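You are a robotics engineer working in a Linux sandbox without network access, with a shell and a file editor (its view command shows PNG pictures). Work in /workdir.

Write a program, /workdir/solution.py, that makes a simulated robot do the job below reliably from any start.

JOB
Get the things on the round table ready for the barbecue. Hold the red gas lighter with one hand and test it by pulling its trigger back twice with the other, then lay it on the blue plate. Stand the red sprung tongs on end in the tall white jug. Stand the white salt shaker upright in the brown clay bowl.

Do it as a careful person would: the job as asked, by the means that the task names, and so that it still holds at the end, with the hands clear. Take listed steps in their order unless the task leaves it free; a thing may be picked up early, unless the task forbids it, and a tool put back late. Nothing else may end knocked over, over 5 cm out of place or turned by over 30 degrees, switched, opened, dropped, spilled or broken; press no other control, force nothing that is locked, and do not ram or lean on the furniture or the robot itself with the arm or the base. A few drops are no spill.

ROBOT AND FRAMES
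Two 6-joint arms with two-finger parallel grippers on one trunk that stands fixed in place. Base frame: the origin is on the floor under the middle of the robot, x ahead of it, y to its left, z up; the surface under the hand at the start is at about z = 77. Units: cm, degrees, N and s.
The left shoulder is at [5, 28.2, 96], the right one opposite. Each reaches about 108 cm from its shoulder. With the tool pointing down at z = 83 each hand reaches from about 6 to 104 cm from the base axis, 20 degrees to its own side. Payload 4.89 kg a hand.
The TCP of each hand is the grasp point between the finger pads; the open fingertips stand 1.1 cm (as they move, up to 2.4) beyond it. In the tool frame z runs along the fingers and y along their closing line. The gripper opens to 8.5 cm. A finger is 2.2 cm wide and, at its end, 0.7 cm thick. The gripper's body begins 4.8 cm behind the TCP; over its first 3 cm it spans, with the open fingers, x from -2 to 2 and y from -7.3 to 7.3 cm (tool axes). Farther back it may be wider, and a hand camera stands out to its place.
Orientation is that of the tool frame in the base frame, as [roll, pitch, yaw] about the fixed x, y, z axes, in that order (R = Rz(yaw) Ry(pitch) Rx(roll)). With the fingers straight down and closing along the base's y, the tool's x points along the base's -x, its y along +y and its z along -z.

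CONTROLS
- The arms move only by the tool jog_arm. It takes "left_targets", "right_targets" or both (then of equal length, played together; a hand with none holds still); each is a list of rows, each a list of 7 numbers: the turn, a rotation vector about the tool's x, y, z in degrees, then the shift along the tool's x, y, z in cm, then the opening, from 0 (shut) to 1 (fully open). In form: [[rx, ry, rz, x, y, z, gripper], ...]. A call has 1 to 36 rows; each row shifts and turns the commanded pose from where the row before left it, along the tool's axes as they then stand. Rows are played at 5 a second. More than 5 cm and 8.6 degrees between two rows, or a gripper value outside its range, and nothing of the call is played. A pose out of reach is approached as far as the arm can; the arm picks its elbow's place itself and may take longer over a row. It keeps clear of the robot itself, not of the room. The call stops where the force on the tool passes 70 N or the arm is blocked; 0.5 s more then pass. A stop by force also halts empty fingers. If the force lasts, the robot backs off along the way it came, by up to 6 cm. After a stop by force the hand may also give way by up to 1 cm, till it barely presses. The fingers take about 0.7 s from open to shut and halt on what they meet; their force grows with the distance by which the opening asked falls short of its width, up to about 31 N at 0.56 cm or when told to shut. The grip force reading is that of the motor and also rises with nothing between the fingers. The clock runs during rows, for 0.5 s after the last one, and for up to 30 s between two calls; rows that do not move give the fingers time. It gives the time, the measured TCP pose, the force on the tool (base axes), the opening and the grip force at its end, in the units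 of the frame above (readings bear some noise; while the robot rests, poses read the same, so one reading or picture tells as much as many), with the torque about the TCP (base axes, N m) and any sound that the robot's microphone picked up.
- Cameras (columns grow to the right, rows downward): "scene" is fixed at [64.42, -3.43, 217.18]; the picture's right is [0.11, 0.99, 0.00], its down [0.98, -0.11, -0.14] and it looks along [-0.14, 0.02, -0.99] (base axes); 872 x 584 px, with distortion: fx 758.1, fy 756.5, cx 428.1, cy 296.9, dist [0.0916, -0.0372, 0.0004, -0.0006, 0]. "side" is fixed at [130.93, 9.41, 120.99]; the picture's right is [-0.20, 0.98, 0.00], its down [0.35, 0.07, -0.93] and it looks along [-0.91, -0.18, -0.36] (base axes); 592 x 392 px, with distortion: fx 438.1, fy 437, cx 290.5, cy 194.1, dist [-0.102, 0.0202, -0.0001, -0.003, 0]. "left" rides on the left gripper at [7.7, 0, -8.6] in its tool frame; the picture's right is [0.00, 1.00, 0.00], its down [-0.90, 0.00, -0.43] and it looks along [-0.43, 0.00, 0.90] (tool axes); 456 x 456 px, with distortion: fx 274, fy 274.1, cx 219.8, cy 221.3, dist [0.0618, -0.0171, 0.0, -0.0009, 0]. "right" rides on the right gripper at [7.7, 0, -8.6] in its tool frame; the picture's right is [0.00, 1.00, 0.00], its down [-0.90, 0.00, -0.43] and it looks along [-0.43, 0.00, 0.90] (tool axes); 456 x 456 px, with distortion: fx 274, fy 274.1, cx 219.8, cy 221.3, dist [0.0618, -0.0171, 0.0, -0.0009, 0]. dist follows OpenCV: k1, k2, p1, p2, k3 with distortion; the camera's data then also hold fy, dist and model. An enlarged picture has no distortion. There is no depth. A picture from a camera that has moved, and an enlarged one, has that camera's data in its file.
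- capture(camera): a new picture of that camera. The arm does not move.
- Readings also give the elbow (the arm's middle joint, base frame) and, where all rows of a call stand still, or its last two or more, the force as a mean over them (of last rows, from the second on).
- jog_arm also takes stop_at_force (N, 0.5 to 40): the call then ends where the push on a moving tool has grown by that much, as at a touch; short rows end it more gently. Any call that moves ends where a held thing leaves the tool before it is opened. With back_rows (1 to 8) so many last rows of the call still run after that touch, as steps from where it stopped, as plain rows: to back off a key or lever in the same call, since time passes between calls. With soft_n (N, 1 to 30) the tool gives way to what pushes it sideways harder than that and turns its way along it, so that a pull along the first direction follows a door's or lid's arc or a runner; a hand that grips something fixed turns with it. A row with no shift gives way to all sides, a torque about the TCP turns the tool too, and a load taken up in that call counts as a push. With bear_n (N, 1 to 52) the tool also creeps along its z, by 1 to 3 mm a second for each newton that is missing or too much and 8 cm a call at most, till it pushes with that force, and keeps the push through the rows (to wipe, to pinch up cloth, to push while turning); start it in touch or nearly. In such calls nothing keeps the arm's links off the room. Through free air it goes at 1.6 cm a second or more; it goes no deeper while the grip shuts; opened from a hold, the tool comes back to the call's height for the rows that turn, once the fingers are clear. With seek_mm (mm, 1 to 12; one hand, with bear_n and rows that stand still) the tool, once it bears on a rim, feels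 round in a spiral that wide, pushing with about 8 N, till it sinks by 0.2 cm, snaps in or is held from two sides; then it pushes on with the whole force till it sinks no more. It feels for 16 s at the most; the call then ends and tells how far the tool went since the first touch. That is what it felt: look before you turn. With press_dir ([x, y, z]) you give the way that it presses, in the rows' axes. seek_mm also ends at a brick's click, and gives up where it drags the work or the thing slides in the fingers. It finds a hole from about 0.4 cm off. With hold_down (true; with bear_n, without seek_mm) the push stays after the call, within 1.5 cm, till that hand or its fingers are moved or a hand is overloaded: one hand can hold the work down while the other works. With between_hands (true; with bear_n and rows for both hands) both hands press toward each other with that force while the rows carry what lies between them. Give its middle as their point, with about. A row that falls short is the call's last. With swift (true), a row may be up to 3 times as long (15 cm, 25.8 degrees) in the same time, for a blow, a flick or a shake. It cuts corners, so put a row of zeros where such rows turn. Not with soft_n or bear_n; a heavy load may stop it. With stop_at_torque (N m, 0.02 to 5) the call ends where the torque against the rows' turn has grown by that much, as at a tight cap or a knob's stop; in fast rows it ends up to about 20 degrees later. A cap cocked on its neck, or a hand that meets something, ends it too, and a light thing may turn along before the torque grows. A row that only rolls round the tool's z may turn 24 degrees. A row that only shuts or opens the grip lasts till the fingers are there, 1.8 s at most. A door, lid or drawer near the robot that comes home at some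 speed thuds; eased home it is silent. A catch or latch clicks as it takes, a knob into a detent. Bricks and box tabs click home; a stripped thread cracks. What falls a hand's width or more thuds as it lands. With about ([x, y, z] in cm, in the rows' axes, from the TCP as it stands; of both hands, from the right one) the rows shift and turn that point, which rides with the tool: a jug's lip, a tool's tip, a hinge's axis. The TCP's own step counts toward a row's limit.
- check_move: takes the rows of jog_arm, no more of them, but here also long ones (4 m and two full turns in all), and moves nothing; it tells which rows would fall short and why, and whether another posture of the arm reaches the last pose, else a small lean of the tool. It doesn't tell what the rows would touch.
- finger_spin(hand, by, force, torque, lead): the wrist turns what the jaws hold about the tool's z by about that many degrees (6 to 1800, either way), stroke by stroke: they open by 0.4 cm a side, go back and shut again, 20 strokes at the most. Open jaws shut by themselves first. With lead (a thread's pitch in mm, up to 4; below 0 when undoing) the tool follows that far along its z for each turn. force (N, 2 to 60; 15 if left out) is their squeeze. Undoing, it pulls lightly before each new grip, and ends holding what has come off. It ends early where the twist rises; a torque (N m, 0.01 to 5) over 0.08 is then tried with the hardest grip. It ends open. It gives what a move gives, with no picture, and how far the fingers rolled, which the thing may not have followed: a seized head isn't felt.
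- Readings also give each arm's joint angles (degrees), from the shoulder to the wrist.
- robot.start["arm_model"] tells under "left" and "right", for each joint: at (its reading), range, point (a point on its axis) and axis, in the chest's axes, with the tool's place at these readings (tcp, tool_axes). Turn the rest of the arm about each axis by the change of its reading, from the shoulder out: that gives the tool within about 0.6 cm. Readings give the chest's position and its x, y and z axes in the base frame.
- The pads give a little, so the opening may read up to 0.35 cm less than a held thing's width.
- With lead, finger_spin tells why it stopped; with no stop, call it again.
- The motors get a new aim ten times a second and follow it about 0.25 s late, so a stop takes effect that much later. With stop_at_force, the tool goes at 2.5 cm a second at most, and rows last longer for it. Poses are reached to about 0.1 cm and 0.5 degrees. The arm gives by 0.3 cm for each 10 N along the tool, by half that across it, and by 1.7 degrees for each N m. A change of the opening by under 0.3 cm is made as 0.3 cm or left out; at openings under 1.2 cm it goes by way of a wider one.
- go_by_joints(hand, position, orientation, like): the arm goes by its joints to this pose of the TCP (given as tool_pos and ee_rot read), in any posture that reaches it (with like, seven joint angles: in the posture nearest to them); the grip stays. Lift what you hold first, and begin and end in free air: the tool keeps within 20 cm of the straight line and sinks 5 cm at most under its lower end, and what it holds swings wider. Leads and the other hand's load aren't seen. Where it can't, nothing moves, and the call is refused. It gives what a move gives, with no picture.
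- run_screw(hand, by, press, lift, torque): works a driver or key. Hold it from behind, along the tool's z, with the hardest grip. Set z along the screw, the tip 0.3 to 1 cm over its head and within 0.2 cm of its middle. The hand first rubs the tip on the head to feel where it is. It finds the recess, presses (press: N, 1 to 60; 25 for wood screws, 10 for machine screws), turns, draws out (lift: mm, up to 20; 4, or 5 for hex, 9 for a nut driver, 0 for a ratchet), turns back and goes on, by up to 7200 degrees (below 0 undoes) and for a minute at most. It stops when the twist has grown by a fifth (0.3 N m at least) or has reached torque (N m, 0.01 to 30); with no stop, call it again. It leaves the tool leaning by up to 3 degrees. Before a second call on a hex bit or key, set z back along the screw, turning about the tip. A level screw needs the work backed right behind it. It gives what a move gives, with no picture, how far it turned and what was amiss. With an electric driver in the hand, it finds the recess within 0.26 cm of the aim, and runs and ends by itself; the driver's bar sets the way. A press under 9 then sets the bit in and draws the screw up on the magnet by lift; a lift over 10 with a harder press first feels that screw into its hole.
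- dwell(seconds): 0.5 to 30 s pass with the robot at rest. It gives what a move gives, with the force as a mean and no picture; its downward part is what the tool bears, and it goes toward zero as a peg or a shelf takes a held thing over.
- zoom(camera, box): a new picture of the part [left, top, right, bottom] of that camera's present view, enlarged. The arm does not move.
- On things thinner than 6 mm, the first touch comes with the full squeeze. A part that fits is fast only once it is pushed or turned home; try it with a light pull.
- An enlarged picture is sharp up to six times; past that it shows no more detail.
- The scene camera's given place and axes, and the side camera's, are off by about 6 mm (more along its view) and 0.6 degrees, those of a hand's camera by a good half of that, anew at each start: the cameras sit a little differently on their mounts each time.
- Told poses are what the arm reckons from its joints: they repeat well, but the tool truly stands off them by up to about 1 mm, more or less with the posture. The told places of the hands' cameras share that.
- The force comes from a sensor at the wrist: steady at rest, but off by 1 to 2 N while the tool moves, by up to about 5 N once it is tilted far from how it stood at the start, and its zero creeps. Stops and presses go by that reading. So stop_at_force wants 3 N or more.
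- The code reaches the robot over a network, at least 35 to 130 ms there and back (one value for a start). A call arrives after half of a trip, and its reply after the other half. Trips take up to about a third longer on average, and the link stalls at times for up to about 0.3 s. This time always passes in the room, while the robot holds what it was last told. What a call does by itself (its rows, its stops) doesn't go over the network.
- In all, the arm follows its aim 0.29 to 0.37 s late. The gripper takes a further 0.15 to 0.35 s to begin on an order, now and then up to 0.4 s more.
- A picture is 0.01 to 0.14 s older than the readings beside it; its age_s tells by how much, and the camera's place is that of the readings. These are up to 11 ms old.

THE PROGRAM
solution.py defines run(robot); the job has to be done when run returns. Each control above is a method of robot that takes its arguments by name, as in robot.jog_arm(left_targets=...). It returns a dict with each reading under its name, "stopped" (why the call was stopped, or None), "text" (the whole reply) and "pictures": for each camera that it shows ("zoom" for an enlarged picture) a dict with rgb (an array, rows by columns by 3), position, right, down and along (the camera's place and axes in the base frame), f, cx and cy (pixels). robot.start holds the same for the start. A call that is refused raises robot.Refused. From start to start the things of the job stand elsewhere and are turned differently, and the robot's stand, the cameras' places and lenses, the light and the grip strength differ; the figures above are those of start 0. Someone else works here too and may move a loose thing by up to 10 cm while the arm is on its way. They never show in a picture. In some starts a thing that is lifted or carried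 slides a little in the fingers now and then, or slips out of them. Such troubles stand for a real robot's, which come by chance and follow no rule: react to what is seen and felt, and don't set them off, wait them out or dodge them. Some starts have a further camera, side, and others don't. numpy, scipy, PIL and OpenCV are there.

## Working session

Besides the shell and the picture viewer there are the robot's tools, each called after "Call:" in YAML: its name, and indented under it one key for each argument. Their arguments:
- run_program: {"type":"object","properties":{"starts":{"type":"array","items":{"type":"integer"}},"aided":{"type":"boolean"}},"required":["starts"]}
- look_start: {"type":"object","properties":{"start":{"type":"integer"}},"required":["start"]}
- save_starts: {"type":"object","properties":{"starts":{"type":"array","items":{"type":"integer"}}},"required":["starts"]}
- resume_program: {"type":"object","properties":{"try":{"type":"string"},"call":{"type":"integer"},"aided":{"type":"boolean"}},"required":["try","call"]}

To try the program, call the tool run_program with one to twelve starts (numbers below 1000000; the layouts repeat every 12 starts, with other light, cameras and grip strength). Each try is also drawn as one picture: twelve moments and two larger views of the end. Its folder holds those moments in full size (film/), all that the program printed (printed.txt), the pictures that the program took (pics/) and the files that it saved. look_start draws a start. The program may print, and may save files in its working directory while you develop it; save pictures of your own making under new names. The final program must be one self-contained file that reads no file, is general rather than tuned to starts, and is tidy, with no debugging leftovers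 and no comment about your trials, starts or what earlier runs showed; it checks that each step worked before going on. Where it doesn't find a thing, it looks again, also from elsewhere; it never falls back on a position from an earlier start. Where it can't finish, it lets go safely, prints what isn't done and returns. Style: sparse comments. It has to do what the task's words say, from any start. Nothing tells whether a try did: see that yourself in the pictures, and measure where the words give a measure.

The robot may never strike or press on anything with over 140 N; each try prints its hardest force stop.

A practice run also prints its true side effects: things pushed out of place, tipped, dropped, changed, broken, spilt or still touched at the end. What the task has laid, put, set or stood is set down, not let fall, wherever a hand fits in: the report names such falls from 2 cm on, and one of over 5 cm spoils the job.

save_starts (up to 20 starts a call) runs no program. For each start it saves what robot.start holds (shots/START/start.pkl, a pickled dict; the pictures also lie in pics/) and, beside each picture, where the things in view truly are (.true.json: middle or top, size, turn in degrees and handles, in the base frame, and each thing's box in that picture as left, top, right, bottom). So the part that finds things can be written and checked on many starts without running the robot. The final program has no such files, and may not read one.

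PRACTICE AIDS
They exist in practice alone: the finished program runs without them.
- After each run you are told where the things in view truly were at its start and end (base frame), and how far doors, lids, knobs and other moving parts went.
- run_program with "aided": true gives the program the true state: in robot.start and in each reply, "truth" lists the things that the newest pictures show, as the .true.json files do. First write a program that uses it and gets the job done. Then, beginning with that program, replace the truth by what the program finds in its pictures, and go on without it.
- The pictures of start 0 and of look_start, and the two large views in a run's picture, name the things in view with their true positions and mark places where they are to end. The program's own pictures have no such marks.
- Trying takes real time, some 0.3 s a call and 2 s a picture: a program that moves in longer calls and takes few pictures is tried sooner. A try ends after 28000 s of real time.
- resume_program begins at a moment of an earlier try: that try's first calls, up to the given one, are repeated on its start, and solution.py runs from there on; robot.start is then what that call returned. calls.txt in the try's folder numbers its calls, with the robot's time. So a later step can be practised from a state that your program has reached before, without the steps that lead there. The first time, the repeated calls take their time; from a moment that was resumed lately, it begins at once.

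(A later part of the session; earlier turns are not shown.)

Call:
run_program:
  starts: [51,52,54,55,57,58,59,60,61,62]
  aided: true

```text
start 51: the program ran to its end; ended at 574 s after 186 calls; force stops 0; side effects: salt shaker tipped; salt shaker was dropped, not set down; salt shaker was let fall 6 cm into its place; picture: runs/027_start51/film.png
truly, at the start (base frame, cm): gas lighter middle [51.4, 4.8, 78.1], turned -147.0 degrees; lighter trigger middle [53.7, 6.3, 79.6], slid to -0.0 (shut 0.0, open 0.4); enamel plate middle [80.4, -12.1, 78.1], turned -17.0 degrees; tongs middle [41.7, 8.4, 78.5], turned -131.0 degrees; jug top [47.1, 49.1, 77.4], turned 49.0 degrees; salt shaker middle [101.7, 57.3, 80.8], turned 80.0 degrees; clay bowl middle [85.4, 30.5, 80.1], turned 116.0 degrees; tea sachet middle [69.9, 44.2, 80.1], turned 155.0 degrees; tea sachet middle [71.4, 47.4, 80.1], turned 155.0 degrees; jug middle [48.5, 50.7, 85.0], turned 49.0 degrees; tea sachet middle [72.9, 50.5, 80.1], turned 155.0 degrees; sachet box middle [71.4, 47.4, 79.7], turned 65.0 degrees; sugar jar middle [83.5, 58.0, 83.0], turned 45.0 degrees; pepper shaker middle [97.7, 49.5, 80.8], turned 45.0 degrees
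truly, at the end (base frame, cm): gas lighter middle [51.4, 4.8, 78.1], turned -147.0 degrees; lighter trigger middle [53.7, 6.3, 79.6], slid to -0.0 (shut 0.0, open 0.4); enamel plate middle [80.4, -12.1, 78.1], turned -17.0 degrees; tongs middle [41.7, 8.4, 78.5], turned -131.0 degrees; salt shaker middle [89.3, 62.4, 78.9], turned 33.0 degrees; clay bowl middle [85.4, 30.5, 80.1], turned 116.0 degrees; jug middle [48.5, 50.7, 85.0], turned 49.0 degrees
truly, parts that move: lighter trigger slides from 0 (shut) to 4 (open) mm: -0 at the start, -0 to -0 on the way, -0 at the end
Setback: the salt slipped out of the left hand.
Setback: the salt is nowhere to be seen.
Setback: the salt is nowhere to be seen.
Setback: the salt is nowhere to be seen.
Setback: the salt is nowhere to be seen.
Setback: the salt is nowhere to be seen.
Setback: the salt is nowhere to be seen.
Setback: the salt is nowhere to be seen.
[False] 0

start 52: the program ran to its end; ended at 257 s after 113 calls; force stops 0; side effects: none; picture: runs/027_start52/film.png
truly, at the start (base frame, cm): gas lighter middle [41.6, -5.0, 78.1], turned 25.0 degrees; lighter trigger middle [39.1, -6.1, 79.6], slid to -0.0 (shut 0.0, open 0.4); enamel plate middle [49.4, -24.7, 78.1], turned 56.0 degrees; tongs middle [68.4, -9.6, 78.5], turned -33.0 degrees; jug top [98.9, 2.2, 77.4], turned 47.0 degrees; salt shaker middle [99.1, -49.4, 80.8], turned -107.0 degrees; clay bowl middle [91.7, -28.1, 80.1], turned -110.0 degrees; jug middle [100.3, 3.7, 85.0], turned 47.0 degrees
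truly, at the end (base frame, cm): gas lighter middle [41.6, -5.0, 78.1], turned 25.0 degrees; lighter trigger middle [39.1, -6.1, 79.6], slid to -0.0 (shut 0.0, open 0.4); enamel plate middle [49.4, -24.7, 78.1], turned 56.0 degrees; tongs middle [68.4, -9.6, 78.5], turned -33.0 degrees; jug top [98.9, 2.2, 77.4], turned 47.0 degrees; salt shaker middle [91.7, -28.0, 81.3], turned -73.0 degrees; clay bowl middle [91.7, -28.1, 80.1], turned -110.0 degrees
truly, parts that move: lighter trigger slides from 0 (shut) to 4 (open) mm: -0 at the start, -0 to -0 on the way, -0 at the end
Setback: the salt slipped out of the right hand.
Setback: lost sight of the salt on the way there.
Setback: the right hand can't reach the bowl with this grasp.
[True] 0

start 54: the program ran to its end; ended at 473 s after 226 calls; force stops 0; side effects: salt shaker tipped; picture: runs/027_start54/film.png
truly, at the start (base frame, cm): gas lighter middle [48.2, -2.3, 78.1], turned 4.0 degrees; lighter trigger middle [45.5, -2.5, 79.6], slid to -0.0 (shut 0.0, open 0.4); enamel plate middle [51.0, -22.0, 78.1], turned 0.0 degrees; tongs middle [42.5, 20.2, 78.5], turned 95.0 degrees; jug top [55.6, 8.0, 77.4], turned 81.0 degrees; salt shaker middle [106.7, 14.6, 80.8], turned 66.0 degrees; clay bowl middle [76.1, -6.0, 80.1], turned 176.0 degrees; jug middle [55.9, 10.1, 85.0], turned 81.0 degrees; tea sachet middle [85.7, 26.8, 80.1], turned 110.0 degrees; tea sachet middle [89.0, 28.0, 80.1], turned 110.0 degrees; sachet box middle [89.0, 28.0, 79.7], turned 20.0 degrees; tea sachet middle [92.3, 29.2, 80.1], turned 110.0 degrees
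truly, at the end (base frame, cm): gas lighter middle [48.2, -2.3, 78.1], turned 4.0 degrees; lighter trigger middle [45.5, -2.5, 79.6], slid to -0.0 (shut 0.0, open 0.4); enamel plate middle [51.0, -22.0, 78.1], turned 0.0 degrees; tongs middle [42.5, 20.2, 78.5], turned 95.0 degrees; jug top [55.6, 8.0, 77.4], turned 81.0 degrees; salt shaker middle [73.7, 14.6, 78.9], turned -60.0 degrees; clay bowl middle [76.1, -6.0, 80.1], turned 176.0 degrees
truly, parts that move: lighter trigger slides from 0 (shut) to 4 (open) mm: -0 at the start, -0 to -0 on the way, -0 at the end
Setback: the salt slipped out of the left hand.
Setback: lost sight of the salt on the way there.
Setback: the left hand can't reach the bowl with this grasp.
Setback: the left hand can't reach the bowl with this grasp.
Setback: the right hand can't reach the bowl with this grasp.
Setback: the left hand can't reach the bowl with this grasp.
Setback: the left hand can't reach the bowl with this grasp.
Setback: the right hand can't reach the bowl with this grasp.
[False] 0

start 55: the program ran to its end; ended at 157 s after 74 calls; force stops 0; side effects: none; picture: runs/027_start55/film.png
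truly, at the start (base frame, cm): gas lighter middle [44.0, -0.6, 78.1], turned -7.0 degrees; lighter trigger middle [41.3, -0.2, 79.6], slid to -0.0 (shut 0.0, open 0.4); enamel plate middle [48.4, -27.5, 78.1], turned -20.0 degrees; tongs middle [45.3, 11.7, 78.5], turned -180.0 degrees; salt shaker middle [103.6, -11.5, 80.8], turned -140.0 degrees; clay bowl middle [76.2, -14.4, 80.1], turned -24.0 degrees; jug middle [63.8, 22.7, 85.0], turned -19.0 degrees; tea sachet middle [90.7, 16.8, 80.1], turned 110.0 degrees
truly, at the end (base frame, cm): gas lighter middle [44.0, -0.6, 78.1], turned -7.0 degrees; lighter trigger middle [41.3, -0.2, 79.6], slid to -0.0 (shut 0.0, open 0.4); enamel plate middle [48.4, -27.5, 78.1], turned -20.0 degrees; tongs middle [45.3, 11.7, 78.5], turned -180.0 degrees; salt shaker middle [75.7, -14.8, 81.3], turned -165.0 degrees; clay bowl middle [76.2, -14.4, 80.1], turned -24.0 degrees; jug middle [63.8, 22.7, 85.0], turned -19.0 degrees
truly, parts that move: lighter trigger slides from 0 (shut) to 4 (open) mm: -0 at the start, -0 to -0 on the way, -0 at the end
Setback: the salt slipped out of the right hand.
[True] 0

start 57: the program ran to its end; ended at 162 s after 75 calls; force stops 0; side effects: none; picture: runs/027_start57/film.png
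truly, at the start (base frame, cm): gas lighter middle [41.8, -7.5, 78.1], turned 68.0 degrees; lighter trigger middle [40.8, -10.1, 79.6], slid to -0.0 (shut 0.0, open 0.4); enamel plate middle [60.4, -21.4, 78.1], turned 99.0 degrees; tongs middle [59.6, 13.3, 78.5], turned -65.0 degrees; jug top [60.2, 35.3, 77.4], turned 81.0 degrees; salt shaker middle [103.4, 4.5, 80.8], turned 174.0 degrees; clay bowl middle [90.2, -0.1, 80.1], turned -66.0 degrees; jug middle [60.5, 37.4, 85.0], turned 81.0 degrees; tea sachet middle [90.7, 21.8, 80.1], turned 110.0 degrees; tea sachet middle [94.0, 23.0, 80.1], turned 110.0 degrees; sachet box middle [94.0, 23.0, 79.7], turned 20.0 degrees; tea sachet middle [97.3, 24.2, 80.1], turned 110.0 degrees
truly, at the end (base frame, cm): gas lighter middle [41.8, -7.5, 78.1], turned 68.0 degrees; lighter trigger middle [40.8, -10.1, 79.6], slid to -0.0 (shut 0.0, open 0.4); enamel plate middle [60.4, -21.4, 78.1], turned 99.0 degrees; tongs middle [59.6, 13.3, 78.5], turned -65.0 degrees; jug top [60.2, 35.3, 77.4], turned 81.0 degrees; salt shaker middle [90.5, 0.2, 81.3], turned -142.0 degrees; clay bowl middle [90.2, -0.1, 80.1], turned -66.0 degrees; jug middle [60.5, 37.4, 85.0], turned 81.0 degrees
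truly, parts that move: lighter trigger slides from 0 (shut) to 4 (open) mm: -0 at the start, -0 to -0 on the way, -0 at the end
Setback: the salt slipped out of the left hand.
[True] 0

start 58: the program ran to its end; ended at 182 s after 87 calls; force stops 0; side effects: none; picture: runs/027_start58/film.png
truly, at the start (base frame, cm): gas lighter middle [44.7, 1.7, 78.1], turned -152.0 degrees; lighter trigger middle [47.1, 2.9, 79.6], slid to -0.0 (shut 0.0, open 0.4); enamel plate middle [51.1, -25.3, 78.1], turned -137.0 degrees; tongs middle [63.8, 16.3, 78.5], turned -166.0 degrees; jug top [94.7, 9.2, 77.4], turned 78.0 degrees; salt shaker middle [110.8, -57.0, 80.8], turned -79.0 degrees; clay bowl middle [85.0, -27.3, 80.1], turned -53.0 degrees; jug middle [95.1, 11.3, 85.0], turned 78.0 degrees
truly, at the end (base frame, cm): gas lighter middle [44.7, 1.7, 78.1], turned -152.0 degrees; lighter trigger middle [47.1, 2.9, 79.6], slid to -0.0 (shut 0.0, open 0.4); enamel plate middle [51.1, -25.3, 78.1], turned -137.0 degrees; tongs middle [63.8, 16.3, 78.5], turned -166.0 degrees; jug top [94.7, 9.2, 77.4], turned 78.0 degrees; salt shaker middle [85.1, -27.1, 81.3], turned -45.0 degrees; clay bowl middle [85.0, -27.3, 80.1], turned -53.0 degrees
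truly, parts that move: lighter trigger slides from 0 (shut) to 4 (open) mm: -0 at the start, -0 to -0 on the way, -0 at the end
Setback: the salt slipped out of the right hand.
Setback: lost sight of the salt on the way there.
[True] 0

start 59: the program ran to its end; ended at 225 s after 104 calls; force stops 0; side effects: none; picture: runs/027_start59/film.png
truly, at the start (base frame, cm): gas lighter middle [50.3, 1.8, 78.1], turned -53.0 degrees; lighter trigger middle [48.6, 4.0, 79.6], slid to -0.0 (shut 0.0, open 0.4); enamel plate middle [58.6, -26.7, 78.1], turned 11.0 degrees; tongs middle [39.9, 14.6, 78.5], turned -90.0 degrees; jug top [66.7, 32.2, 77.4], turned -62.0 degrees; salt shaker middle [99.3, -4.4, 80.8], turned 91.0 degrees; clay bowl middle [76.5, -1.1, 80.1], turned 37.0 degrees; jug middle [67.7, 30.3, 85.0], turned -62.0 degrees; tea sachet middle [85.7, 16.8, 80.1], turned 110.0 degrees; tea sachet middle [89.0, 18.0, 80.1], turned 110.0 degrees
truly, at the end (base frame, cm): gas lighter middle [50.3, 1.8, 78.1], turned -53.0 degrees; lighter trigger middle [48.6, 4.0, 79.6], slid to -0.0 (shut 0.0, open 0.4); enamel plate middle [58.6, -26.7, 78.1], turned 11.0 degrees; tongs middle [39.9, 14.6, 78.5], turned -90.0 degrees; jug top [66.7, 32.2, 77.4], turned -62.0 degrees; salt shaker middle [76.4, -0.8, 81.3], turned 125.0 degrees; clay bowl middle [76.5, -1.1, 80.1], turned 37.0 degrees; jug middle [67.7, 30.3, 85.0], turned -62.0 degrees
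truly, parts that move: lighter trigger slides from 0 (shut) to 4 (open) mm: -0 at the start, -0 to -0 on the way, -0 at the end
Setback: the salt slipped out of the right hand.
Setback: the right hand can't reach the bowl with this grasp.
[True] 0

start 60: the program ran to its end; ended at 162 s after 76 calls; force stops 0; side effects: none; picture: runs/027_start60/film.png
truly, at the start (base frame, cm): gas lighter middle [34.1, -5.0, 78.1], turned 173.0 degrees; lighter trigger middle [36.8, -5.4, 79.6], slid to -0.0 (shut 0.0, open 0.4); enamel plate middle [52.6, -29.0, 78.1], turned -167.0 degrees; tongs middle [38.1, 11.2, 78.5], turned -146.0 degrees; jug top [53.3, 29.8, 77.4], turned 159.0 degrees; salt shaker middle [81.8, -14.0, 80.8], turned -100.0 degrees; clay bowl middle [62.8, 6.6, 80.1], turned 69.0 degrees; jug middle [51.3, 30.6, 85.0], turned 159.0 degrees; tea sachet middle [85.7, 21.8, 80.1], turned 110.0 degrees; tea sachet middle [89.0, 23.0, 80.1], turned 110.0 degrees; sachet box middle [89.0, 23.0, 79.7], turned 20.0 degrees; tea sachet middle [92.3, 24.2, 80.1], turned 110.0 degrees; pepper shaker middle [89.7, 6.0, 80.8], turned 0.0 degrees
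truly, at the end (base frame, cm): gas lighter middle [34.1, -5.0, 78.1], turned 173.0 degrees; lighter trigger middle [36.8, -5.4, 79.6], slid to -0.0 (shut 0.0, open 0.4); enamel plate middle [52.6, -29.0, 78.1], turned -167.0 degrees; tongs middle [38.1, 11.2, 78.5], turned -146.0 degrees; salt shaker middle [62.3, 6.3, 81.3], turned -51.0 degrees; clay bowl middle [62.8, 6.6, 80.1], turned 69.0 degrees; jug middle [51.3, 30.6, 85.0], turned 159.0 degrees
truly, parts that move: lighter trigger slides from 0 (shut) to 4 (open) mm: -0 at the start, -0 to -0 on the way, -0 at the end
Setback: the salt slipped out of the right hand.
[True] 0

start 61: the program ran to its end; ended at 314 s after 143 calls; force stops 0; side effects: none; picture: runs/027_start61/film.png
truly, at the start (base frame, cm): gas lighter middle [44.0, 1.3, 78.1], turned -19.0 degrees; lighter trigger middle [41.4, 2.2, 79.6], slid to -0.0 (shut 0.0, open 0.4); enamel plate middle [49.4, -24.8, 78.1], turned -65.0 degrees; tongs middle [68.5, 10.2, 78.5], turned 167.0 degrees; salt shaker middle [96.1, -14.3, 80.8], turned 133.0 degrees; clay bowl middle [81.1, -6.6, 80.1], turned 80.0 degrees; jug middle [55.4, 45.0, 85.0], turned -100.0 degrees; tea sachet middle [85.7, 21.8, 80.1], turned 110.0 degrees; tea sachet middle [89.0, 23.0, 80.1], turned 110.0 degrees; sachet box middle [89.0, 23.0, 79.7], turned 20.0 degrees; tea sachet middle [92.3, 24.2, 80.1], turned 110.0 degrees
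truly, at the end (base frame, cm): gas lighter middle [44.0, 1.3, 78.1], turned -19.0 degrees; lighter trigger middle [41.4, 2.2, 79.6], slid to -0.0 (shut 0.0, open 0.4); enamel plate middle [49.4, -24.8, 78.1], turned -65.0 degrees; tongs middle [68.5, 10.2, 78.5], turned 167.0 degrees; salt shaker middle [81.2, -6.6, 81.3], turned 136.0 degrees; clay bowl middle [81.1, -6.6, 80.1], turned 80.0 degrees; jug middle [55.4, 45.0, 85.0], turned -100.0 degrees
truly, parts that move: lighter trigger slides from 0 (shut) to 4 (open) mm: -0 at the start, -0 to -0 on the way, -0 at the end
Setback: the salt slipped out of the right hand.
Setback: lost sight of the salt on the way there.
Setback: lost sight of the salt on the way there.
Setback: the salt isn't seen in place.
[True] 0

start 62: the program ran to its end; ended at 220 s after 101 calls; force stops 0; side effects: none; picture: runs/027_start62/film.png
truly, at the start (base frame, cm): gas lighter middle [44.8, -12.5, 78.1], turned 175.0 degrees; lighter trigger middle [47.5, -12.7, 79.6], slid to -0.0 (shut 0.0, open 0.4); enamel plate middle [58.2, -30.8, 78.1], turned -168.0 degrees; tongs middle [69.8, 6.8, 78.5], turned 3.0 degrees; salt shaker middle [96.9, 6.1, 80.8], turned -53.0 degrees; clay bowl middle [90.5, -13.3, 80.1], turned -157.0 degrees; jug middle [69.7, 25.7, 85.0], turned -151.0 degrees
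truly, at the end (base frame, cm): gas lighter middle [44.8, -12.5, 78.1], turned 175.0 degrees; lighter trigger middle [47.5, -12.7, 79.6], slid to -0.0 (shut 0.0, open 0.4); enamel plate middle [58.2, -30.8, 78.1], turned -168.0 degrees; tongs middle [69.8, 6.8, 78.5], turned 3.0 degrees; jug top [67.8, 26.1, 77.4], turned -152.0 degrees; salt shaker middle [90.6, -13.1, 81.3], turned -8.0 degrees; clay bowl middle [90.5, -13.3, 80.1], turned -157.0 degrees; jug middle [65.9, 25.1, 85.0], turned -152.0 degrees
truly, parts that move: lighter trigger slides from 0 (shut) to 4 (open) mm: -0 at the start, -0 to -0 on the way, -0 at the end
Setback: the salt slipped out of the left hand.
Setback: the left hand can't reach the bowl with this grasp.
[True] 0
```

```bash
cd /workdir; ls; wc -l src/*.py dev/*.py; ls runs | tail -15
```

```text
dev
pics
runs
shots
solution.py
src
src_v015
src_v025
start0
   256 src/body.py
   167 src/eyes.py
   180 src/geom.py
   422 src/job.py
   402 src/view.py
   152 dev/aided1.py
     5 dev/build.py
    74 dev/d_drop.py
    30 dev/d_job.py
    52 dev/d_jobdrop.py
     8 dev/d_press.py
    26 dev/d_stuck.py
     9 dev/d_survey.py
    12 dev/d_trig.py
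    50 dev/d_tumble.py
    18 dev/data.py
    20 dev/drop.py
     4 dev/ed.py
    21 dev/ld.py
    64 dev/lib0.py
     7 dev/ly.py
    26 dev/ly2.py
    54 dev/ly3.py
    75 dev/mc.py
    10 dev/mo.py
    17 dev/mont.py
    19 dev/rect.py
    32 dev/shk.py
    30 dev/shk2.py
    16 dev/shk3.py
    21 dev/shk4.py
    43 dev/shk5.py
    35 dev/shk6.py
    15 dev/slides.py
    56 dev/spy.py
    15 dev/st.py
    22 dev/t1.py
    11 dev/tr.py
    20 dev/tumble.py
    29 dev/vis.py
  2525 total
025_start53
025_start54
025_start55
025_start56
026_start55
027_start51
027_start52
027_start54
027_start55
027_start57
027_start58
027_start59
027_start60
027_start61
027_start62
```

```bash
cd /workdir; cat src/job.py
```

```text
# ---------------------------------------------------------------- the job

def low_grasp(x, lean, camera_ahead=False):
    """Fingertips just over the table, on either side of a lying thing."""
    return shift(x, 0, 0.3 + 1.1 * np.sin(np.radians(lean))) @ pointing(lean, camera_ahead) @ shift(z=-2.4)


def stances(*leans):
    """Leans with the camera's side; in a low lean it has to be on top."""
    return [(lean, ahead) for lean in leans for ahead in (False, True) if ahead or lean <= 30]


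def lighter_grasps(rest):
    """Best beside the trigger, where a pull can't swivel the lighter; well behind it if the lighter lies on its side."""
    for lean in (-20, 0, 10, 20, 30, 40):
        places = (-2.0, -0.5) if abs(rest[2, 1]) > 0.5 else (np.clip(lean / 25, 0, 1.2), -2.0)
        for cost, x in zip((0, 2), places):
            yield cost + abs(lean - 30) / 40 + (lean < 0), inverse(rest) @ low_grasp(x, lean)


# Costs, and tool poses in the thing's frame.
GRASPS = {
    "lighter": [grasp for rest in RESTS["lighter"] for grasp in lighter_grasps(rest)],
    "tongs": [(abs(lean - 25) / 40 + (7.8 - x) / 2, low_grasp(x, lean, ahead))
              for x in (7.8, 4.5) for lean in (5, 15, 25, 35, 45) for ahead in (False, True)],
    "salt": [(lean / 60 + (z - 4.2) / 3, shift(z=z) @ pointing(lean, ahead) @ shift(z=-0.8))
             for z in (4.2, 5.2) for lean, ahead in stances(0, 15, 30, 40, 47, 54, 62)],
    "lying salt": [(lean / 200 + (yaw % 180) / 90, inverse(LYING) @ turn("z", yaw) @ low_grasp(0.4 if yaw else -0.7, lean, ahead))
                   for yaw in (0, 90, 180, 270) for lean, ahead in stances(0, 15, 30, 40, 50, 60)],
}
VESSEL = {"lighter": "plate", "tongs": "jug", "salt": "bowl"}
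SEATS = {"lighter": [shift(-4.5, 0, PLATE_FLOOR) @ rest for rest in RESTS["lighter"]],
         "tongs": [shift(1.1, 0, JUG_FLOOR + 0.3) @ turn("y", 82) @ shift(-TONGS_LENGTH, 0, -1.5)],
         "salt": [shift(z=BOWL_FLOOR)]}
RISE = {"lighter": 4.5, "tongs": 22, "salt": 11}
CARRY = {"lighter": 7, "tongs": 38, "salt": 12}
PULLS, ATTEMPTS = 2, 8


def opening_for(name, grasp):
    return min(width_in(name, grasp) + (4.8 if name == "tongs" else 2.8), FULL_OPEN)


def least_room(room, poses, enough=-np.inf):
    least = AMPLE
    for T in poses:
        least = min(least, room(T))
        if least <= enough:
            break
    return least


def poke_for(grasp):
    """The steepest tool pose, in the lighter's frame, with shut fingertips on the trigger and clear of the holder."""
    holder = moved(grasp, hand_spheres(2.6))
    for lean in range(15, 55, 5):
        poke = shift(*TRIGGER + (0.2, 0, 0)) @ pointing(-lean, True) @ shift(-1.1, 0, -2.4)
        if sphere_gap(moved(shift(z=-0.5) @ poke, hand_spheres(0))[FINGER_SPHERES:], holder) > 1.5:
            return poke
    raise Setback("the holding hand covers the trigger")


def over(poke):
    return shift(z=9) @ poke @ shift(z=-3)


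class Job(Eyes):
    def __init__(self, robot):
        super().__init__(robot)
        self.tried, self.missed = [], []
        self.laid = set()
        self.tests = 0

    def pulls(self):
        return self.heard.count("click")

    def resting(self, hand):
        return self.spheres(hand, self.rest_pose(hand), margin=ARM_MARGIN)

    def held(self, hand):
        return self.pose(hand) @ inverse(self.loads[hand][1])

    # choosing

    def seats_in_vessel(self, name):
        return [(0, on_table(*self.things[VESSEL[name]][:2, 3], yaw) @ seat)
                for seat in SEATS[name] for yaw in range(0, 360, 10)]

    def seats_on_table(self, name):
        """Free places, those in reach of both hands first."""
        posts, seats = np.vstack([self.posts([name]), self.clutter]), []
        for x, y, yaw, rest in itertools.product(range(32, 90, 7), range(-49, 50, 7), range(0, 360, 30), RESTS[name]):
            seat = on_table(x, y, yaw) @ shift(-MIDDLE[name][0]) @ rest
            shape = moved(seat, SPHERES[name])
            if within(shape, self.table, RADIUS["table"] - 5).all() and post_gap(shape, posts) > 4:
                seats.append((np.hypot(x - 55, y) / 30 + 2 * toppled(rest), seat))
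        return sorted(seats, key=lambda seat: seat[0])

    def best_seat(self, hand, name, grasp, seats, start):
        """Merit, room and pose of the seat that is best reached with this grasp from the tool pose `start`."""
        arm = self.arms[hand]
        room = self.gauge(hand, opening_for(name, grasp), skip=[name], load=False, other=self.resting(OTHER[hand]))
        here, best = arm.joints(start), (-np.inf, -np.inf, None)
        for cost, seat in seats:
            T = seat @ grasp
            q = arm.joints(T)
            if q is not None:
                travel = abs(q - (q if here is None else here))
                cost += travel[3:].sum() / 300 + 3 * (travel[5] > 180)
                if AMPLE - cost > best[0]:
                    least = least_room(room, (T, shift(z=RISE[name]) @ T, T @ shift(z=-7)), max(best[0] + cost, 0))
                    if least > 0 and least - cost > best[0]:
                        best = least - cost, least, seat
        return best

    def plan(self, name):
        """The hand and grasp with most room, both where the thing is and where it goes."""
        pose, best, seats = self.things[name], (-np.inf, None, None), self.seats_in_vessel(name)
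        kind = "lying salt" if name == "salt" and toppled(pose) else name
        for hand, (cost, grasp) in itertools.product(HANDS, GRASPS[kind]):
            room = self.gauge(hand, opening_for(name, grasp), skip=[name], other=self.resting(OTHER[hand]))

            def rated(grasp):
                T = pose @ grasp
                least = least_room(room, (T @ shift(z=-back) for back in (0, 4.5, 9)), 0)
                stretch = np.linalg.norm((T @ shift(z=-10))[:2, 3] - self.arms[hand].base[:2])
                repeats = sum(by == hand and np.less(apart(T, old), (2, 25)).all() for by, old in self.tried)
                return least - stretch / 200 - 0.6 * repeats if least > 0 else -np.inf

            if kind == "salt":
                grasp = max((turn("z", yaw) @ grasp for yaw in range(0, 360, 10)), key=rated)
            merit = rated(grasp)
            if 0.8 * merit + 0.2 * AMPLE - cost > best[0]:
                there = max(self.best_seat(hand, name, grasp, seats, pose @ grasp)[0], -6)
                merit = 0.8 * min(merit, there) + 0.2 * max(merit, there) - cost
                if merit > best[0]:
                    best = merit, hand, grasp
        if best[1] is None:
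            raise Setback(f"neither hand can get at the {name}")
        return best[1:]

    def station(self, hand):
        """Where to hold the lighter so that the other hand reaches its trigger."""
        arm, grasp, room = self.arms[hand], self.loads[hand][1], self.gauge(hand)
        poke, here, best = poke_for(grasp), self.pose(hand), (-np.inf, None)
        for roll, yaw, x, y, z in itertools.product((0, 45, -45, 90, -90), (0, -25, 25, -60, 60, -100, 100, -140, 140),
                                                    (42, 52, 62), (0, -10, 10, -20, 20), (84, 88, 94, 102)):
            T = shift(x, y, z) @ turn("z", 90 * arm.mirror[1] + yaw) @ turn("x", roll)
            cost = (z - 84) / 15 + abs(yaw) / 100 + bool(roll) + np.linalg.norm((T - here)[:2, 3]) / 60
            least = least_room(room, [T @ grasp]) if AMPLE - cost > best[0] else 0
            if least > 0 and least - cost > best[0]:
                holder = np.vstack(arm.spheres(arm.joints(T @ grasp))) + (0, 0, 0, ARM_MARGIN)
                least = min(least, least_room(self.gauge(OTHER[hand], other=holder), (T @ poke, T @ over(poke))))
                if least > 0 and least - cost > best[0]:
                    best = least - cost, T @ grasp
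        if best[1] is None:
            raise Setback("there is no room to test the lighter")
        return best[1]

    # checking

    def still_there(self, hand, name):
        """Refine a thing's pose from right before it; false if it has gone.

        What was missed twice before, and each time found again in the same place, is only hidden by glare or shade.
        """
        view, T = self.view(hand), self.things[name]
        if name != "salt":
            (score, seen), sure = fit_lying([view], name, T), SURE[name]
        elif toppled(T):
            (score, seen), sure = fit_lying_shaker(view, T), 0.5
        else:
            (score, seen), sure = fit_shaker(view, T[:3, 3], 0.9)[:2], 0.72
        if score < sure or np.less((1.2, 8), apart(seen, T)).any():
            self.missed.append(T)
            return sum(apart(T, old)[0] < 1.5 for old in self.missed) > 2
        self.things[name] = seen
        return True

    def refit(self, hand, views, model):
        """Find out how the load now sits in the fingers; false if the views don't show it."""
        overlap, T = fit_held(views, model, self.held(hand), self.pose(hand))
        if overlap > 0.45:
            self.loads[hand] = self.loads[hand][0], inverse(T) @ self.pose(hand)
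        return overlap > 0.45

    def vessel_stays(self, view, vessel):
        """Whether the vessel is where it was, or None if the view doesn't show it."""
        T = self.spot(view, vessel, self.things[vessel][:3, 3], 13)[1]
        if T is None:
            return None
        stays = bool(apart(T, self.things[vessel])[0] < 1.5)
        if not stays:
            self.notice(vessel, T)
        return stays

    def lined_up(self, hand, seat):
        """Check from the side, with the free hand, that the load will come down on its seat."""
        name, grasp = self.loads[hand]
        vessel, watcher = VESSEL[name], OTHER[hand]
        target = apply(self.things[vessel], MIDDLE[vessel]) + (0, 0, 8 * (name == "tongs"))
        sides = [(bearing(self.pose(hand)[:3, 1]) + off + flip, abs(off) / 60)
                 for flip in (0, 180) for off in (0, -20, 20, -40, 40, *(() if name == "tongs" else (-70, 70)))]
        sweep = [self.spheres(hand, T, margin=ARM_MARGIN) for T in (None, seat @ grasp, seat @ grasp @ shift(z=-7))]
        for view in self.views_of(watcher, target, 50 if name == "tongs" else 35, 45, 3,
                                  bearings=sides, skip=[vessel], other=np.vstack(sweep)):
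            stays = self.vessel_stays(view, vessel)
            if stays is not None and (name != "tongs" or self.refit(hand, [view], "shut tongs")):
                return stays and apart(inverse(self.loads[hand][1]) @ shift(TONGS_LENGTH),
                                       inverse(grasp) @ shift(TONGS_LENGTH))[0] < 1.5
        before = self.things[vessel]
        self.locate(vessel, watcher)
        return apart(before, self.things[vessel])[0] < 1.5

    def in_place(self, name):
        vessel = VESSEL[name]
        if name == "tongs":
            self.things.pop(name, None)
            self.things["standing tongs"] = self.things[vessel]
        hand = self.nearest_hands(vessel)[0]
        self.make_room(hand)
        target = apply(self.things[vessel], MIDDLE[vessel])
        for view in self.views_of(hand, target, 25, 38, 3, skip=[name, vessel, "standing tongs"]):
            if self.vessel_stays(view, vessel) is None:
                continue
            middle = self.things[vessel][:3, 3]
            if name == "lighter":
                overlap, seen = fit_lying([view], name, self.things[name])
                done = overlap > SURE[name] and within(apply(seen, (4.5, 0, 1.1)), middle, 3.5)
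            elif name == "tongs":
                mouth = grid(middle, 4, 0.2, TABLE + JUG_HEIGHT)
                done = (view.sample(view.red, mouth)[within(mouth, middle, 4.2)] > 1).mean() > 0.04
            else:
                done = any(score > SURE[name] for score, _, _ in find_shakers(view, middle, 3, BOWL_FLOOR))
            if done:
                return True
        return False

    # acting

    def lift(self, hand, height):
        T = self.pose(hand)
        if T[2, 3] < TABLE + height:
            self.slide(hand, self.within_reach(hand, shift(z=TABLE + height - T[2, 3]) @ T), 1.5)

    def pick(self, name):
        self.locate(name, self.plan(name)[0] if name in self.things and name not in self.handled else None)
        if name == "tongs":
            self.things.pop("standing tongs", None)
        if name in self.handled and name in RED_PARTS:
            self.inspect(name)
        hand, grasp = self.plan(name)
        self.tried.append((hand, self.things[name] @ grasp))
        self.make_room(hand)
        self.grip(hand, opening_for(name, grasp))
        for move, back in ((self.go, 9), (self.slide, 4.5)):
            move(hand, self.things[name] @ grasp @ shift(z=-back))
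            if not self.still_there(hand, name):
                raise Setback(f"lost sight of the {name} on the way there")
        goal = self.things[name] @ grasp
        self.handled.add(name)
        self.slide(hand, goal @ shift(z=-4))
        self.feel(hand, goal, 5, 0.4)
        if apart(self.pose(hand), goal)[0] > 0.7:
            raise Setback(f"the fingers met something on their way to the {name}")
        self.grip(hand, 0)
        if abs(self.opening(hand) - width_in(name, grasp)) > 0.7:
            raise Setback(f"the fingers missed the {name}")
        self.loads[hand] = name, inverse(self.things[name]) @ self.pose(hand)
        self.lift(hand, CARRY[name])
        return hand

    def test(self, hand):
        poker = OTHER[hand]
        self.go(hand, self.station(hand))
        self.grip(poker, 0)
        for _ in range(PULLS + 2):
            self.go(poker, self.held(hand) @ over(poke_for(self.loads[hand][1])))
            if self.pulls() >= PULLS:
                break
            if not self.refit(hand, [self.view(poker), self.view(hand)], "lighter"):
                raise Setback("the lighter can't be made out in the hand")
            lighter, poke = self.held(hand), poke_for(self.loads[hand][1])
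            self.slide(poker, lighter @ shift(z=1.2) @ poke, 2)
            stroke = [lighter @ shift(z=z) @ poke for z in (*np.linspace(1.1, -1.5, 27), -1.75)]
            self.play(poker, stroke, stop_at_force=5.5, back_rows=1)
            self.slide(poker, lighter @ over(poke), 2)
        if self.pulls() < PULLS:
            raise Setback("the trigger doesn't click")
        self.refit(hand, [self.view(poker), self.view(hand)], "lighter")
        self.park(poker)
        self.grip(poker, FULL_OPEN)

    def lower(self, hand, goal):
        """Let the load down till it bears, as a second push confirms; true if that was about at the goal."""
        if self.pose(hand)[2, 3] > goal[2, 3] + 2:
            self.feel(hand, shift(z=2) @ goal, 4, 0.5)
        for _ in range(5):
            before = self.pose(hand)[2, 3]
            if not self.feel(hand, shift(z=-2.5) @ goal, 3.5, 0.15):
                break
            if before - self.pose(hand)[2, 3] < 0.4:
                return -2 < self.pose(hand)[2, 3] - goal[2, 3] < SAG[self.loads[hand][0]] + 1.5
        return False

    def release(self, hand, seat):
        name, grasp = self.loads.pop(hand)
        self.things[name] = seat
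        self.grip(hand, opening_for(name, grasp))
        self.slide(hand, self.pose(hand) @ shift(z=-7), 1.5)
        self.lift(hand, self.pose(hand)[2, 3] - TABLE + 6)
        self.grip(hand, FULL_OPEN)

    def place(self, hand):
        name = self.loads[hand][0]
        for _ in range(6):
            seat = self.best_seat(hand, *self.loads[hand], self.seats_in_vessel(name), self.pose(hand))[2]
            if seat is None:
                raise Setback(f"the {hand} hand can't reach the {VESSEL[name]} with this grasp")
            hover = shift(z=RISE[name]) @ seat @ self.loads[hand][1]
            if apart(hover, self.pose(hand))[0] > 8:
                self.make_room(hand)
            self.go(hand, hover)
            if not self.lined_up(hand, seat):
                continue
            goal = seat @ self.loads[hand][1]
            self.slide(hand, shift(z=RISE[name]) @ goal)
            if self.lower(hand, goal) and self.vessel_stays(self.view(OTHER[hand]), VESSEL[name]) is not False:
                self.laid.add(name)
                self.release(hand, seat)
                return
            self.slide(hand, shift(z=RISE[name]) @ goal, 1.5)
        raise Setback(f"the {name} won't go into place")

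    def put_aside(self, hand):
        name, grasp = self.loads[hand]
        self.lift(hand, CARRY[name])
        if name != "salt":
            grasp = min((usual for _, usual in GRASPS[name]), key=lambda usual: sum(apart(usual, grasp)))
        seat = self.best_seat(hand, name, grasp, self.seats_on_table(name), self.pose(hand))[2]
        if seat is None:
            raise Setback(f"there is no free place for the {name}")
        self.go(hand, self.within_reach(hand, shift(z=RISE[name]) @ seat @ grasp))
        if not self.lower(hand, seat @ grasp):
            raise Setback(f"the {name} doesn't come to rest on the table")
        self.release(hand, seat)

    def set_down(self, hand):
        """The last resort: straight down, onto whatever is there."""
        self.lower(hand, shift(z=TABLE + 3 - self.pose(hand)[2, 3]) @ self.pose(hand))
        self.release(hand, self.held(hand))

    def regroup(self, last=False):
        """Empty the hands and bring them clear of everything."""
        for hand in sorted(HANDS, key=lambda hand: hand in self.loads):
            try:
                if hand in self.loads:
                    (self.set_down if last else self.put_aside)(hand)
                elif self.pose(hand)[2, 3] < TABLE + 22:
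                    if self.asked[hand] == 0 and self.opening(hand) > 0.5:
                        self.grip(hand, min(self.opening(hand) + 2.5, FULL_OPEN))
                    self.play(hand, straight(self.pose(hand), self.within_reach(hand, self.pose(hand) @ shift(z=-7)), 2))
                self.park(hand)
                self.grip(hand, FULL_OPEN)
            except Setback as setback:
                print(f"While clearing up: {setback}.")

    def persist(self, step, *arguments):
        """Try a step afresh, with empty hands, till it works; false if it never does."""
        for _ in range(ATTEMPTS):
            try:
                if not self.loads:
                    step(*arguments)
                    return True
            except Setback as setback:
                print(f"Setback: {setback}.")
            self.regroup()
        return False

    def clear_ahead(self):
        """Fetch the salt nearer now if the tongs, once they stand in the jug, would bar the way to it."""
        if {"salt", "bowl", "jug"} <= set(self.things):
            known = self.things
            self.things = {**known, "standing tongs": known["jug"]}
            try:
                self.plan("salt")
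                return
            except Setback:
                print("The tongs would bar the way to the salt.")
            finally:
                self.things = known
            self.put_aside(self.pick("salt"))

    def bring(self, name):
        self.locate(VESSEL[name])
        maybe_in_jug = name == "tongs" and name in self.handled and name not in self.things
        if (name in self.laid or maybe_in_jug) and self.in_place(name):
            return
        self.laid.discard(name)
        hand = self.pick(name)
        if name == "lighter" and self.pulls() < PULLS and self.tests < ATTEMPTS - 3:
            self.tests += 1
            self.test(hand)
        self.place(hand)
        if not self.in_place(name):
            raise Setback(f"the {name} isn't seen in place")


def run(robot):
    job, undone = Job(robot), []
    job.persist(job.survey)
    for name in VESSEL:
        if name == "tongs":
            job.persist(job.clear_ahead)
        if not job.persist(job.bring, name):
            undone.append(f"putting the {name} in place")
    if job.pulls() < PULLS:
        undone.insert(0, "testing the lighter")
    job.regroup(last=True)
    print("Not done: " + ", ".join(undone) + "." if undone else "All done.")
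```

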